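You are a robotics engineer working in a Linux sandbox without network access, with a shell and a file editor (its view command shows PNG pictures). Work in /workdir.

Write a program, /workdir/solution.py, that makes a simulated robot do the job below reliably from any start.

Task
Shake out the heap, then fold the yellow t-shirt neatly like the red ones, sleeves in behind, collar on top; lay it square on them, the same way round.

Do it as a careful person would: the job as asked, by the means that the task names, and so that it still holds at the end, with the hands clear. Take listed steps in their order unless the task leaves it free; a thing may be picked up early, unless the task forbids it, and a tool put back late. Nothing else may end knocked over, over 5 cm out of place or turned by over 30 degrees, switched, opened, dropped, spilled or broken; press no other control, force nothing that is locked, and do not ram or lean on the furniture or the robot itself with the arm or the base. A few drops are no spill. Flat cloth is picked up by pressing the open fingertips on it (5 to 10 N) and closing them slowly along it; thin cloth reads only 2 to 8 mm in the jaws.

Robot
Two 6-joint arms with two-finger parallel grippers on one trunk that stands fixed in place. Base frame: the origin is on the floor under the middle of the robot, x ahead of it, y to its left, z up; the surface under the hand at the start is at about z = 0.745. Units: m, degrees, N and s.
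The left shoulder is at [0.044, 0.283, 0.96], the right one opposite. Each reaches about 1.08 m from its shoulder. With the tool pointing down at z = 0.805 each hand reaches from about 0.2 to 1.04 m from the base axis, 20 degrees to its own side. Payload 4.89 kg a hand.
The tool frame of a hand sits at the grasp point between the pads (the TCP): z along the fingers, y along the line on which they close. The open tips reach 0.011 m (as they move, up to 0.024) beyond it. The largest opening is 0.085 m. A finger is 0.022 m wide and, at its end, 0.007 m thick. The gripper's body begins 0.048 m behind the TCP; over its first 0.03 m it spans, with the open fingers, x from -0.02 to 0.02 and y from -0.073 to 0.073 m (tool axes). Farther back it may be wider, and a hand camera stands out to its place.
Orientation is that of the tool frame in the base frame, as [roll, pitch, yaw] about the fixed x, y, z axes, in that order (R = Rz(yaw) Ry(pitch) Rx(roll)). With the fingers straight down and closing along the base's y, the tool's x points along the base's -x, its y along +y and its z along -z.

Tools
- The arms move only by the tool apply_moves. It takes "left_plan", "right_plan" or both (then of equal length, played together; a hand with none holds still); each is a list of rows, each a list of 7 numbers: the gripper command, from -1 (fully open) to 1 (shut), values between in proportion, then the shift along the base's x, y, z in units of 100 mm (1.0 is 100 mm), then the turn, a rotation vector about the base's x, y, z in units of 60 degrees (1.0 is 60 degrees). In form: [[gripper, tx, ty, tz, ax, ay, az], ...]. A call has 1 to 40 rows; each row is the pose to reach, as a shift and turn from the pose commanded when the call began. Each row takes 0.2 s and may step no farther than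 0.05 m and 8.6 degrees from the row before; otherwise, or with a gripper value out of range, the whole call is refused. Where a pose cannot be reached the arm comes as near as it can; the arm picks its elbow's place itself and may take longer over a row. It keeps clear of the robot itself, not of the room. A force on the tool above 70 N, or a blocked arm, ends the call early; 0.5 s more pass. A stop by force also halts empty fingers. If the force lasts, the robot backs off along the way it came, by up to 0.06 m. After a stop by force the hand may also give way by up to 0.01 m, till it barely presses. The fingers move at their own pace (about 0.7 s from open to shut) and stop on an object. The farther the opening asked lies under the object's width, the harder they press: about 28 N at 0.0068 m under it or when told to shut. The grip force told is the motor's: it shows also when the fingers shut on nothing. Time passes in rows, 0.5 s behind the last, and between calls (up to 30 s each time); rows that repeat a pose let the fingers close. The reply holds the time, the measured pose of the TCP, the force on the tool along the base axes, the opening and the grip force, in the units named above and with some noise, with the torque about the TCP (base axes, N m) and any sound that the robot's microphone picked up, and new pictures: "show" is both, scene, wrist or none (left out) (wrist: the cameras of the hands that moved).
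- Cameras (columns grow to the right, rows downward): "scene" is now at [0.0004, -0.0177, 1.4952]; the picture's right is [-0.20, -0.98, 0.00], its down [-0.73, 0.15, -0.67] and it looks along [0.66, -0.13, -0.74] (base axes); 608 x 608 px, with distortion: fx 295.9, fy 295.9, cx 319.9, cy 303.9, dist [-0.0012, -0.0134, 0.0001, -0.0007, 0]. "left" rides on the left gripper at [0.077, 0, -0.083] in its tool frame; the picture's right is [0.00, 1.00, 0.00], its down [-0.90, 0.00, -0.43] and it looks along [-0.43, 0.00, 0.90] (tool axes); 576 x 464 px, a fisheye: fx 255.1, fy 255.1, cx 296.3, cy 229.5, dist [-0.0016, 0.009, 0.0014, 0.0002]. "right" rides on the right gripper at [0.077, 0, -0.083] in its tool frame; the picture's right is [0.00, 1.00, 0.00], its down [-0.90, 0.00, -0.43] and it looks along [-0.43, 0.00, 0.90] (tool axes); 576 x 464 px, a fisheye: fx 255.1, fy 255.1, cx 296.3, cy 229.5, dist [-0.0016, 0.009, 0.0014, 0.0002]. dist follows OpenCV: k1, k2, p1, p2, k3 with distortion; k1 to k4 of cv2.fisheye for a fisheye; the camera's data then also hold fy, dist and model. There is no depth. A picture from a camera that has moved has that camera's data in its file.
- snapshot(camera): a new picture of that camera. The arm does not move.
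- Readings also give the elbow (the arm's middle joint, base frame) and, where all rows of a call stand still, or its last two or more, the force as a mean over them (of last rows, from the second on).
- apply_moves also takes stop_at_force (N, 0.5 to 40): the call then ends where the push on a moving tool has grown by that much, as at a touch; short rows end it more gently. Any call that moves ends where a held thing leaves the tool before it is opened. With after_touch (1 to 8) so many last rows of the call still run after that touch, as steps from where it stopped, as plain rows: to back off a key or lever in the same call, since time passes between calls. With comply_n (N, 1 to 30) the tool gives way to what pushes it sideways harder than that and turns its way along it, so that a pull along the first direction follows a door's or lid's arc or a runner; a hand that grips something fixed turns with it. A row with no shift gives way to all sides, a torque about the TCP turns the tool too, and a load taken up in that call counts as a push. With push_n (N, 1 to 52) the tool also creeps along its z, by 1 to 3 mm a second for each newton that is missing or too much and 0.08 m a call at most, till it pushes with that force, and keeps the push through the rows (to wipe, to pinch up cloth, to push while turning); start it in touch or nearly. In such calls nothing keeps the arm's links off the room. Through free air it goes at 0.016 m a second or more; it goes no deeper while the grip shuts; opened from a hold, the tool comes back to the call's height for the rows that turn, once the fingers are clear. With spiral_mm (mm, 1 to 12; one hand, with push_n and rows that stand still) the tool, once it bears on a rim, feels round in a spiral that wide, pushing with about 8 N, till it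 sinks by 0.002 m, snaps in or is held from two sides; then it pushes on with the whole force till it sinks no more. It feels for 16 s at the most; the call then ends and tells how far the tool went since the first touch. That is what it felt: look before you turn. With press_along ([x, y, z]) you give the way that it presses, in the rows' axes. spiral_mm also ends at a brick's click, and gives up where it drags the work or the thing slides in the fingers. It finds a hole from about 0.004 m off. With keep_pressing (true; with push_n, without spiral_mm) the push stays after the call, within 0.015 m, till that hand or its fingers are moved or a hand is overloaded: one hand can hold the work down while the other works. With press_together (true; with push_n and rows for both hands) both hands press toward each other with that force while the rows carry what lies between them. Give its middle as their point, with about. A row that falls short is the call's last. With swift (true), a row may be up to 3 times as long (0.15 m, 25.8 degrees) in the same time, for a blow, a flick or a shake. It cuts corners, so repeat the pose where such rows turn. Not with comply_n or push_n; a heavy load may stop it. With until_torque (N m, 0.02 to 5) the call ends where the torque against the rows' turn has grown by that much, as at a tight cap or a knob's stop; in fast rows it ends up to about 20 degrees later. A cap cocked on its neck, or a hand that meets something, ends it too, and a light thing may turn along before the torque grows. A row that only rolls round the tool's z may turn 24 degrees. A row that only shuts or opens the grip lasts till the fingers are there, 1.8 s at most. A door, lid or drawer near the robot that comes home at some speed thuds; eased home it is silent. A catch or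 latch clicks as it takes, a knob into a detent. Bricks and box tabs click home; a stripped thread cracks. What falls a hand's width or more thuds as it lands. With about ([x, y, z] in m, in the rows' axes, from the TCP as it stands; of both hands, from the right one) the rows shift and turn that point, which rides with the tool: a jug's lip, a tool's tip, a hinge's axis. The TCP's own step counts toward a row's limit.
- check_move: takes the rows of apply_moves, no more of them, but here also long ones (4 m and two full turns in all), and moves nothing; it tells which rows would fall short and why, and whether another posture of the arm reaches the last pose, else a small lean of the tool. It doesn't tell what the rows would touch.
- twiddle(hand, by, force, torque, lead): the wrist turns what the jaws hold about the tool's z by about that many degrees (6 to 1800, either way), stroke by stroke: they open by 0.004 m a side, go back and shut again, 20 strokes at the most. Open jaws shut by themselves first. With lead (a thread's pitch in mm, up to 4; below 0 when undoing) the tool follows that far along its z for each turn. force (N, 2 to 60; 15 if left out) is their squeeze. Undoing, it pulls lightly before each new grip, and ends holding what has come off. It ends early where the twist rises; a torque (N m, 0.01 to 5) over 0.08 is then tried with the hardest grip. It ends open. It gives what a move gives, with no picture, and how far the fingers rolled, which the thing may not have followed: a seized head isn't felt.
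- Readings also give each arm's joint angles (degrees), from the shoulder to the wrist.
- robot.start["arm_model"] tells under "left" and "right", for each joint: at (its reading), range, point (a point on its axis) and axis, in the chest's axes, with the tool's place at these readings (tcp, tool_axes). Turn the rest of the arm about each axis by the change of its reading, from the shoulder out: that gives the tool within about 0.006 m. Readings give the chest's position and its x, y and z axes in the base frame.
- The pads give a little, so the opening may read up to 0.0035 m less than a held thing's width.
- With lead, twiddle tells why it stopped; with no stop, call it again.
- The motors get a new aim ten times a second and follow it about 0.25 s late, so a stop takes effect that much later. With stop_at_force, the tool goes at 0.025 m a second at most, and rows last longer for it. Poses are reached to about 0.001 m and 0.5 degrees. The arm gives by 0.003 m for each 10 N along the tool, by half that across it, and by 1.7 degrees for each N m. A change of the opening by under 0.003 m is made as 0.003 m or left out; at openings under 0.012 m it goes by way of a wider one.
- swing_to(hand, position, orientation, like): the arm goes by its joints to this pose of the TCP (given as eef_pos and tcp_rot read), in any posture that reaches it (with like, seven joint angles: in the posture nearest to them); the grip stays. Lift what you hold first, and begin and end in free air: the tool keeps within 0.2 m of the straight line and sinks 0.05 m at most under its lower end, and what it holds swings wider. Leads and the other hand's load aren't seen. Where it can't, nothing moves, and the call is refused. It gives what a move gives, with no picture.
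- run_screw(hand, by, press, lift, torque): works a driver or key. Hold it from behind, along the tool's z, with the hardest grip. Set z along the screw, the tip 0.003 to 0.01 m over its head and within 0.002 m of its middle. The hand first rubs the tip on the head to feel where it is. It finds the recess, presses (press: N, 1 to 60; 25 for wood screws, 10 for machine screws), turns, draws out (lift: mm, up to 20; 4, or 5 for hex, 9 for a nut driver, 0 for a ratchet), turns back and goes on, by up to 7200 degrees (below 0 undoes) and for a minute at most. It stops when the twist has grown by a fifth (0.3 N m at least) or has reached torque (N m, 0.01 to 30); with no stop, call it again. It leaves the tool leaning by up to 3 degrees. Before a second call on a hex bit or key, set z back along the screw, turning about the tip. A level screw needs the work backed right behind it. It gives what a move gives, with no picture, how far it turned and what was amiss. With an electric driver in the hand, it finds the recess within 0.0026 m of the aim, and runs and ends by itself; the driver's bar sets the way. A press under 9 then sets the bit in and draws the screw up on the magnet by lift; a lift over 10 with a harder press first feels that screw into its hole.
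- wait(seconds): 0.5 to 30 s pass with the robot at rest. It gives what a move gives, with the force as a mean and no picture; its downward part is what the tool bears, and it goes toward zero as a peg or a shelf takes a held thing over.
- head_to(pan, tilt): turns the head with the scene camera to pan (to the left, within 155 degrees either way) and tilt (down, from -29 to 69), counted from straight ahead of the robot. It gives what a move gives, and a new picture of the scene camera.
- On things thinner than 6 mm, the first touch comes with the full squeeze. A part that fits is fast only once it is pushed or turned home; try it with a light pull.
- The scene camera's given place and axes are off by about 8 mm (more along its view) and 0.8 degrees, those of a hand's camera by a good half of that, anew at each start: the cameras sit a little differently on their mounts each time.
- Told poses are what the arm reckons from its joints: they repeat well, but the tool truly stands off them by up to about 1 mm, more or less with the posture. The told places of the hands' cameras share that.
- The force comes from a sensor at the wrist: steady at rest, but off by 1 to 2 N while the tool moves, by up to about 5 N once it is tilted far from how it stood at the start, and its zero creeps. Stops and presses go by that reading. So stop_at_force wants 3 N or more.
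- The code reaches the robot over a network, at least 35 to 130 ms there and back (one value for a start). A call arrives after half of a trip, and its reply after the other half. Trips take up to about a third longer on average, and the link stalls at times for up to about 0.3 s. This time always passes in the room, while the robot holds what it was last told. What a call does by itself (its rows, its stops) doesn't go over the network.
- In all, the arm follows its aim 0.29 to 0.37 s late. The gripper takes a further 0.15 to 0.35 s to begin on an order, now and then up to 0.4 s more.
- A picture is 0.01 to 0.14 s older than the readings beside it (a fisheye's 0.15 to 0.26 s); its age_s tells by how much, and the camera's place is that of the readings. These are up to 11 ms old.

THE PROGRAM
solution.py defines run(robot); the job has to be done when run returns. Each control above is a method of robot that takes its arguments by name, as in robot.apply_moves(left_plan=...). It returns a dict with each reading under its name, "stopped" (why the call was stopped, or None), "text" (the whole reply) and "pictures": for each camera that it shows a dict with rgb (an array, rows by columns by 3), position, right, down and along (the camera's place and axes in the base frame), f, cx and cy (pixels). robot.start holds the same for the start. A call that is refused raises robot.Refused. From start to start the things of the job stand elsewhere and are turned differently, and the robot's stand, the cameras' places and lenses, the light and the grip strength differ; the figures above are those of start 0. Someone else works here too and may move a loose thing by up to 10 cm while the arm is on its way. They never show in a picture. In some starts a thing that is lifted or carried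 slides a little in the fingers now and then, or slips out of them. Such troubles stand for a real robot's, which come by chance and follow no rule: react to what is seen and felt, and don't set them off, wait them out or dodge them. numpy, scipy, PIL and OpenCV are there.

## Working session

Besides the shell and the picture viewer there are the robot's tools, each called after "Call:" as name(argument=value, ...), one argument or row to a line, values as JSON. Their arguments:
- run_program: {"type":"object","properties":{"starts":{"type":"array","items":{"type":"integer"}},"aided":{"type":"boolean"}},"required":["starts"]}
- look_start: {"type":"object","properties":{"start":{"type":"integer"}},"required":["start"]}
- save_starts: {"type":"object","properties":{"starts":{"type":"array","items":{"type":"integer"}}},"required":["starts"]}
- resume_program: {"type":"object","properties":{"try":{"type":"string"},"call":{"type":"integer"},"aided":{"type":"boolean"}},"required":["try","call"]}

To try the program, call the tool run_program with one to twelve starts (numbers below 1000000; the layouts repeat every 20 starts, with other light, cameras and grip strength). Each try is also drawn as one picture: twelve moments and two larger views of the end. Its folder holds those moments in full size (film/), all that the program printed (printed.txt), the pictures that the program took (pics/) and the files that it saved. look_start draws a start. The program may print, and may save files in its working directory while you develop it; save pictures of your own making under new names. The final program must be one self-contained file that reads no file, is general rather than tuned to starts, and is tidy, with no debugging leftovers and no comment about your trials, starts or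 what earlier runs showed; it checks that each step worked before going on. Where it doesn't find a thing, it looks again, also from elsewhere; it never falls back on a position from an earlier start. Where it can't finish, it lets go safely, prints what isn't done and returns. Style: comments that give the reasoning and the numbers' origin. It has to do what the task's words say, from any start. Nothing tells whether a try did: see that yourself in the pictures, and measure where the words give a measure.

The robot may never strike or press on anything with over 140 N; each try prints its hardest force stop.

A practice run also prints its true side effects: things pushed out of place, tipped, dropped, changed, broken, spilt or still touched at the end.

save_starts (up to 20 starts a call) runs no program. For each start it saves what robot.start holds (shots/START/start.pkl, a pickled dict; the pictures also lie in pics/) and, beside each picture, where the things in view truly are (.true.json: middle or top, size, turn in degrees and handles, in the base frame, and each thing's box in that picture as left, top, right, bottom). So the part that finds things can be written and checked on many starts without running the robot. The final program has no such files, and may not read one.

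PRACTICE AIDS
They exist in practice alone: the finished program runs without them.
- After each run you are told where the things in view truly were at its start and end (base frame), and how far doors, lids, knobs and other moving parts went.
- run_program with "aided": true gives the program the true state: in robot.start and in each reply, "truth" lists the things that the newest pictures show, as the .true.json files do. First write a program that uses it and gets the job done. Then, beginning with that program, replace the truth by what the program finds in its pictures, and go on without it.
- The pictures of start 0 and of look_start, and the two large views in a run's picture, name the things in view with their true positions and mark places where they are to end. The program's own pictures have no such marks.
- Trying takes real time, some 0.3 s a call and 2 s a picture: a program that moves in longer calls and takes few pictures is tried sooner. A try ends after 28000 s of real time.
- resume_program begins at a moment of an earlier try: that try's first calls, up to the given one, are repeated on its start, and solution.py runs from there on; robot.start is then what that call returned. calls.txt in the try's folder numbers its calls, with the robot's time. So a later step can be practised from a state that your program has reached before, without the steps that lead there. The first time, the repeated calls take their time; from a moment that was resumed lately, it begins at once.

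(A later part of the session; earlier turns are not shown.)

View /workdir/v/a.jpg

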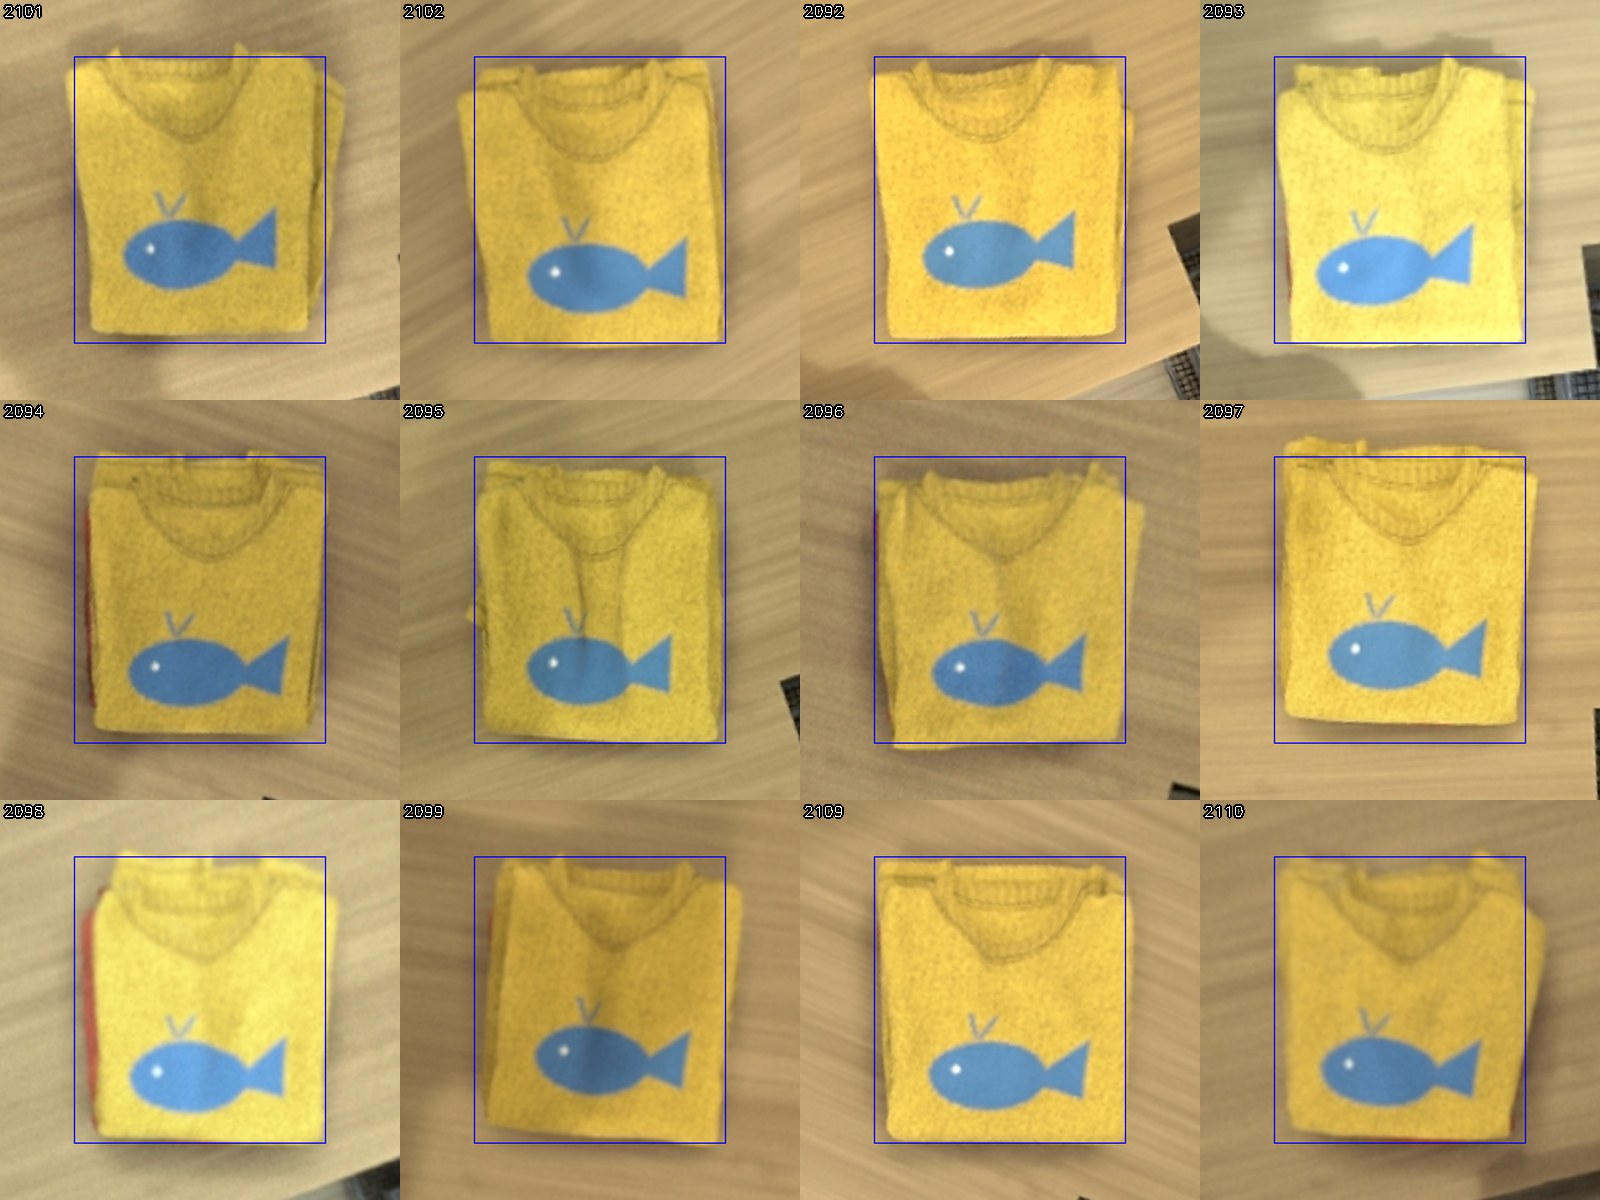

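View /workdir/runs/051_start2098/film.png

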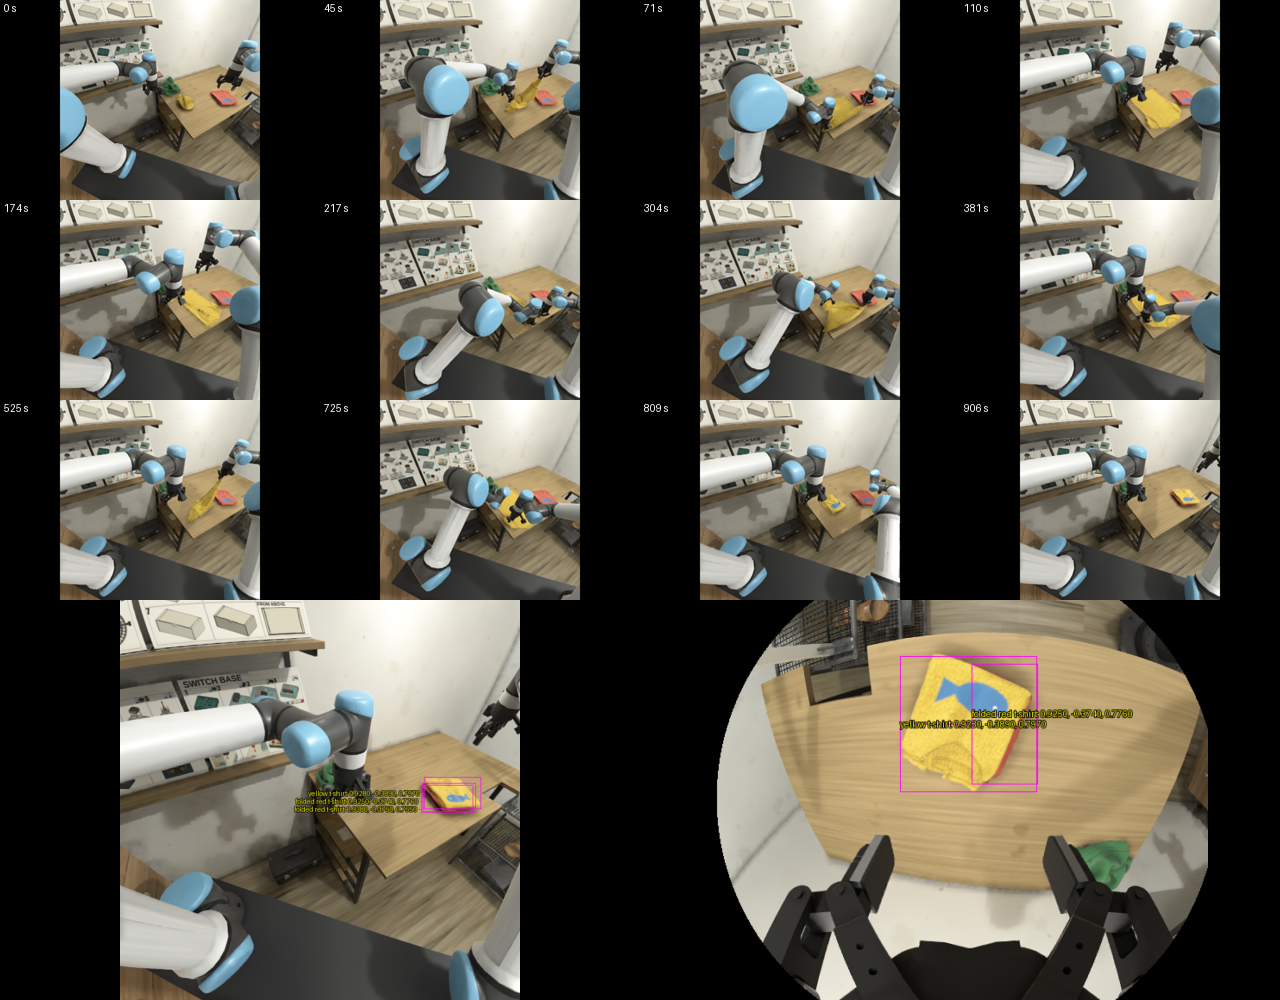

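View /workdir/runs/051_start2096/film.png

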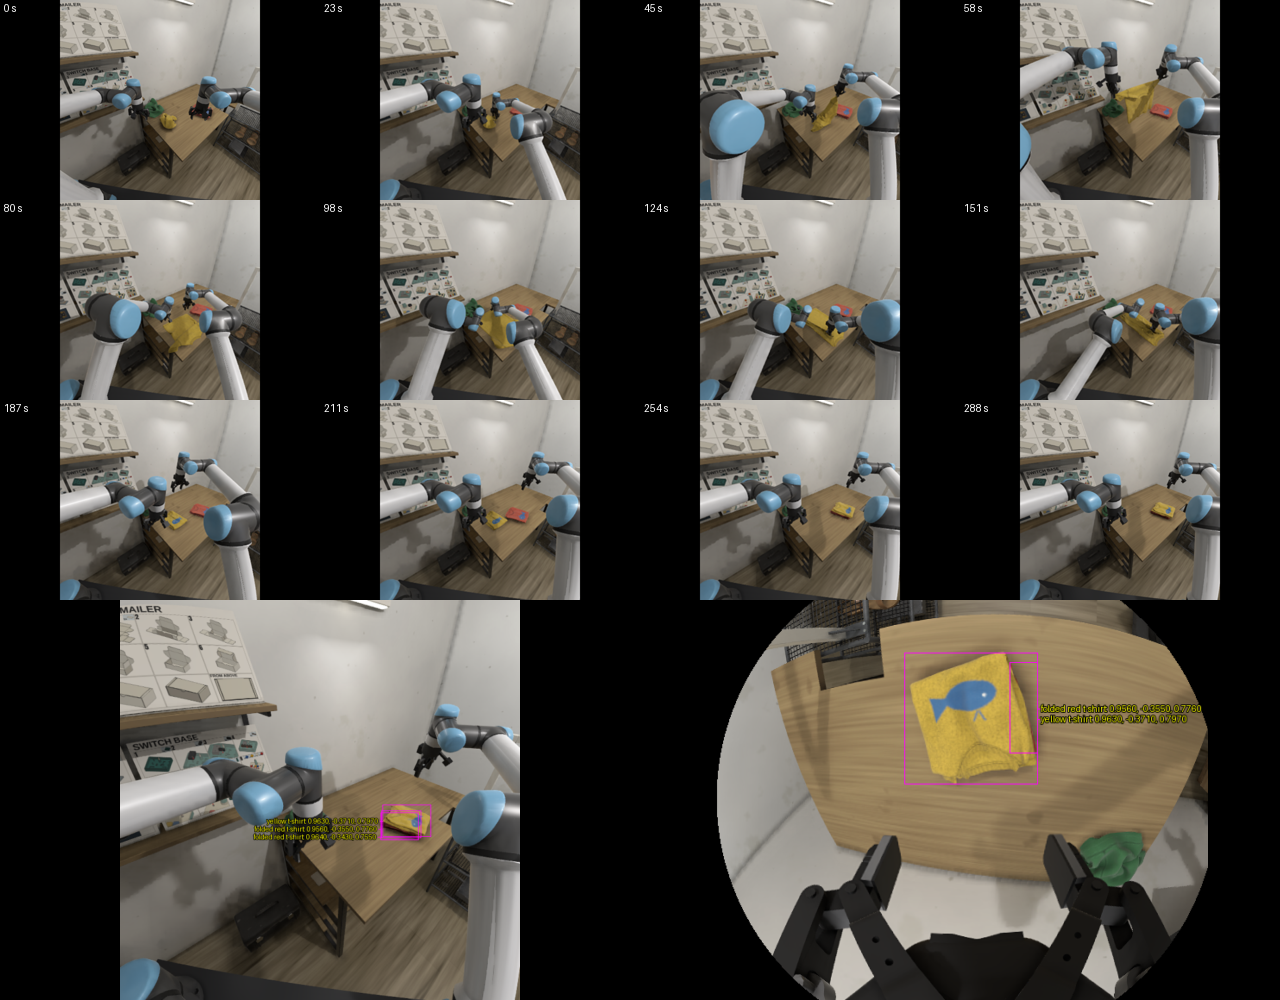

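```bash
cd /workdir; cmp solution.py runs/051_start2110/solution.py && echo "same as the file that ran"; grep -n -i "dbg\|note(\|truth\|open(\|pickle\|imwrite\|trial\|earlier run\|start [0-9]" solution.py; grep -n "^import\|^from" solution.py; python3 -m pyflakes solution.py 2>&1 | head; sed -n 1,30p solution.py
```

```text
same as the file that ran
18:import contextlib
19:import itertools
21:import cv2
22:import numpy as np
23:from scipy import ndimage as ndi
24:from scipy.spatial.transform import Rotation as Rot
python3.13: No module named pyflakes
"""Shake out the yellow t-shirt, fold it like the red ones and lay it on their pile.

1. One hand lifts the heap by a tip and shakes it; the other takes the end that trails.
   Spread and shaken between them, the shirt shows its hem.
2. Hung by the hem's corners and shaken again, it is laid out face down, hem away from the robot.
3. Both sides, with the sleeves, are folded in; then the collar end is folded over onto the hem.
   That leaves the print and the collar on top and the sleeves inside.
4. Both hands take the packet by the corners of its fold and drape it on the pile. A pile that lies
   too far for the left arm is slid nearer for this, and then back to its place. Last, the right
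   hand pats the packet flat and looks whether it lies square.

After each step a hand's camera looks from above. A step that has not worked raises Setback: the
hands put the cloth down, and the step is repeated from the state in which the shirt is then seen.
If the shirt lies so that this cannot help, it is shaken out anew.

Units are metres, newtons and, where the name or comment says so, degrees.
"""
import contextlib
import itertools

import cv2
import numpy as np
from scipy import ndimage as ndi
from scipy.spatial.transform import Rotation as Rot

HANDS = ("left", "right")
Z = np.array([0.0, 0.0, 1.0])

TOP = 0.745                # the table's top, as given in the task
PILE_TOP = TOP + 0.041     # two folded shirts of about 0.02 m each
```

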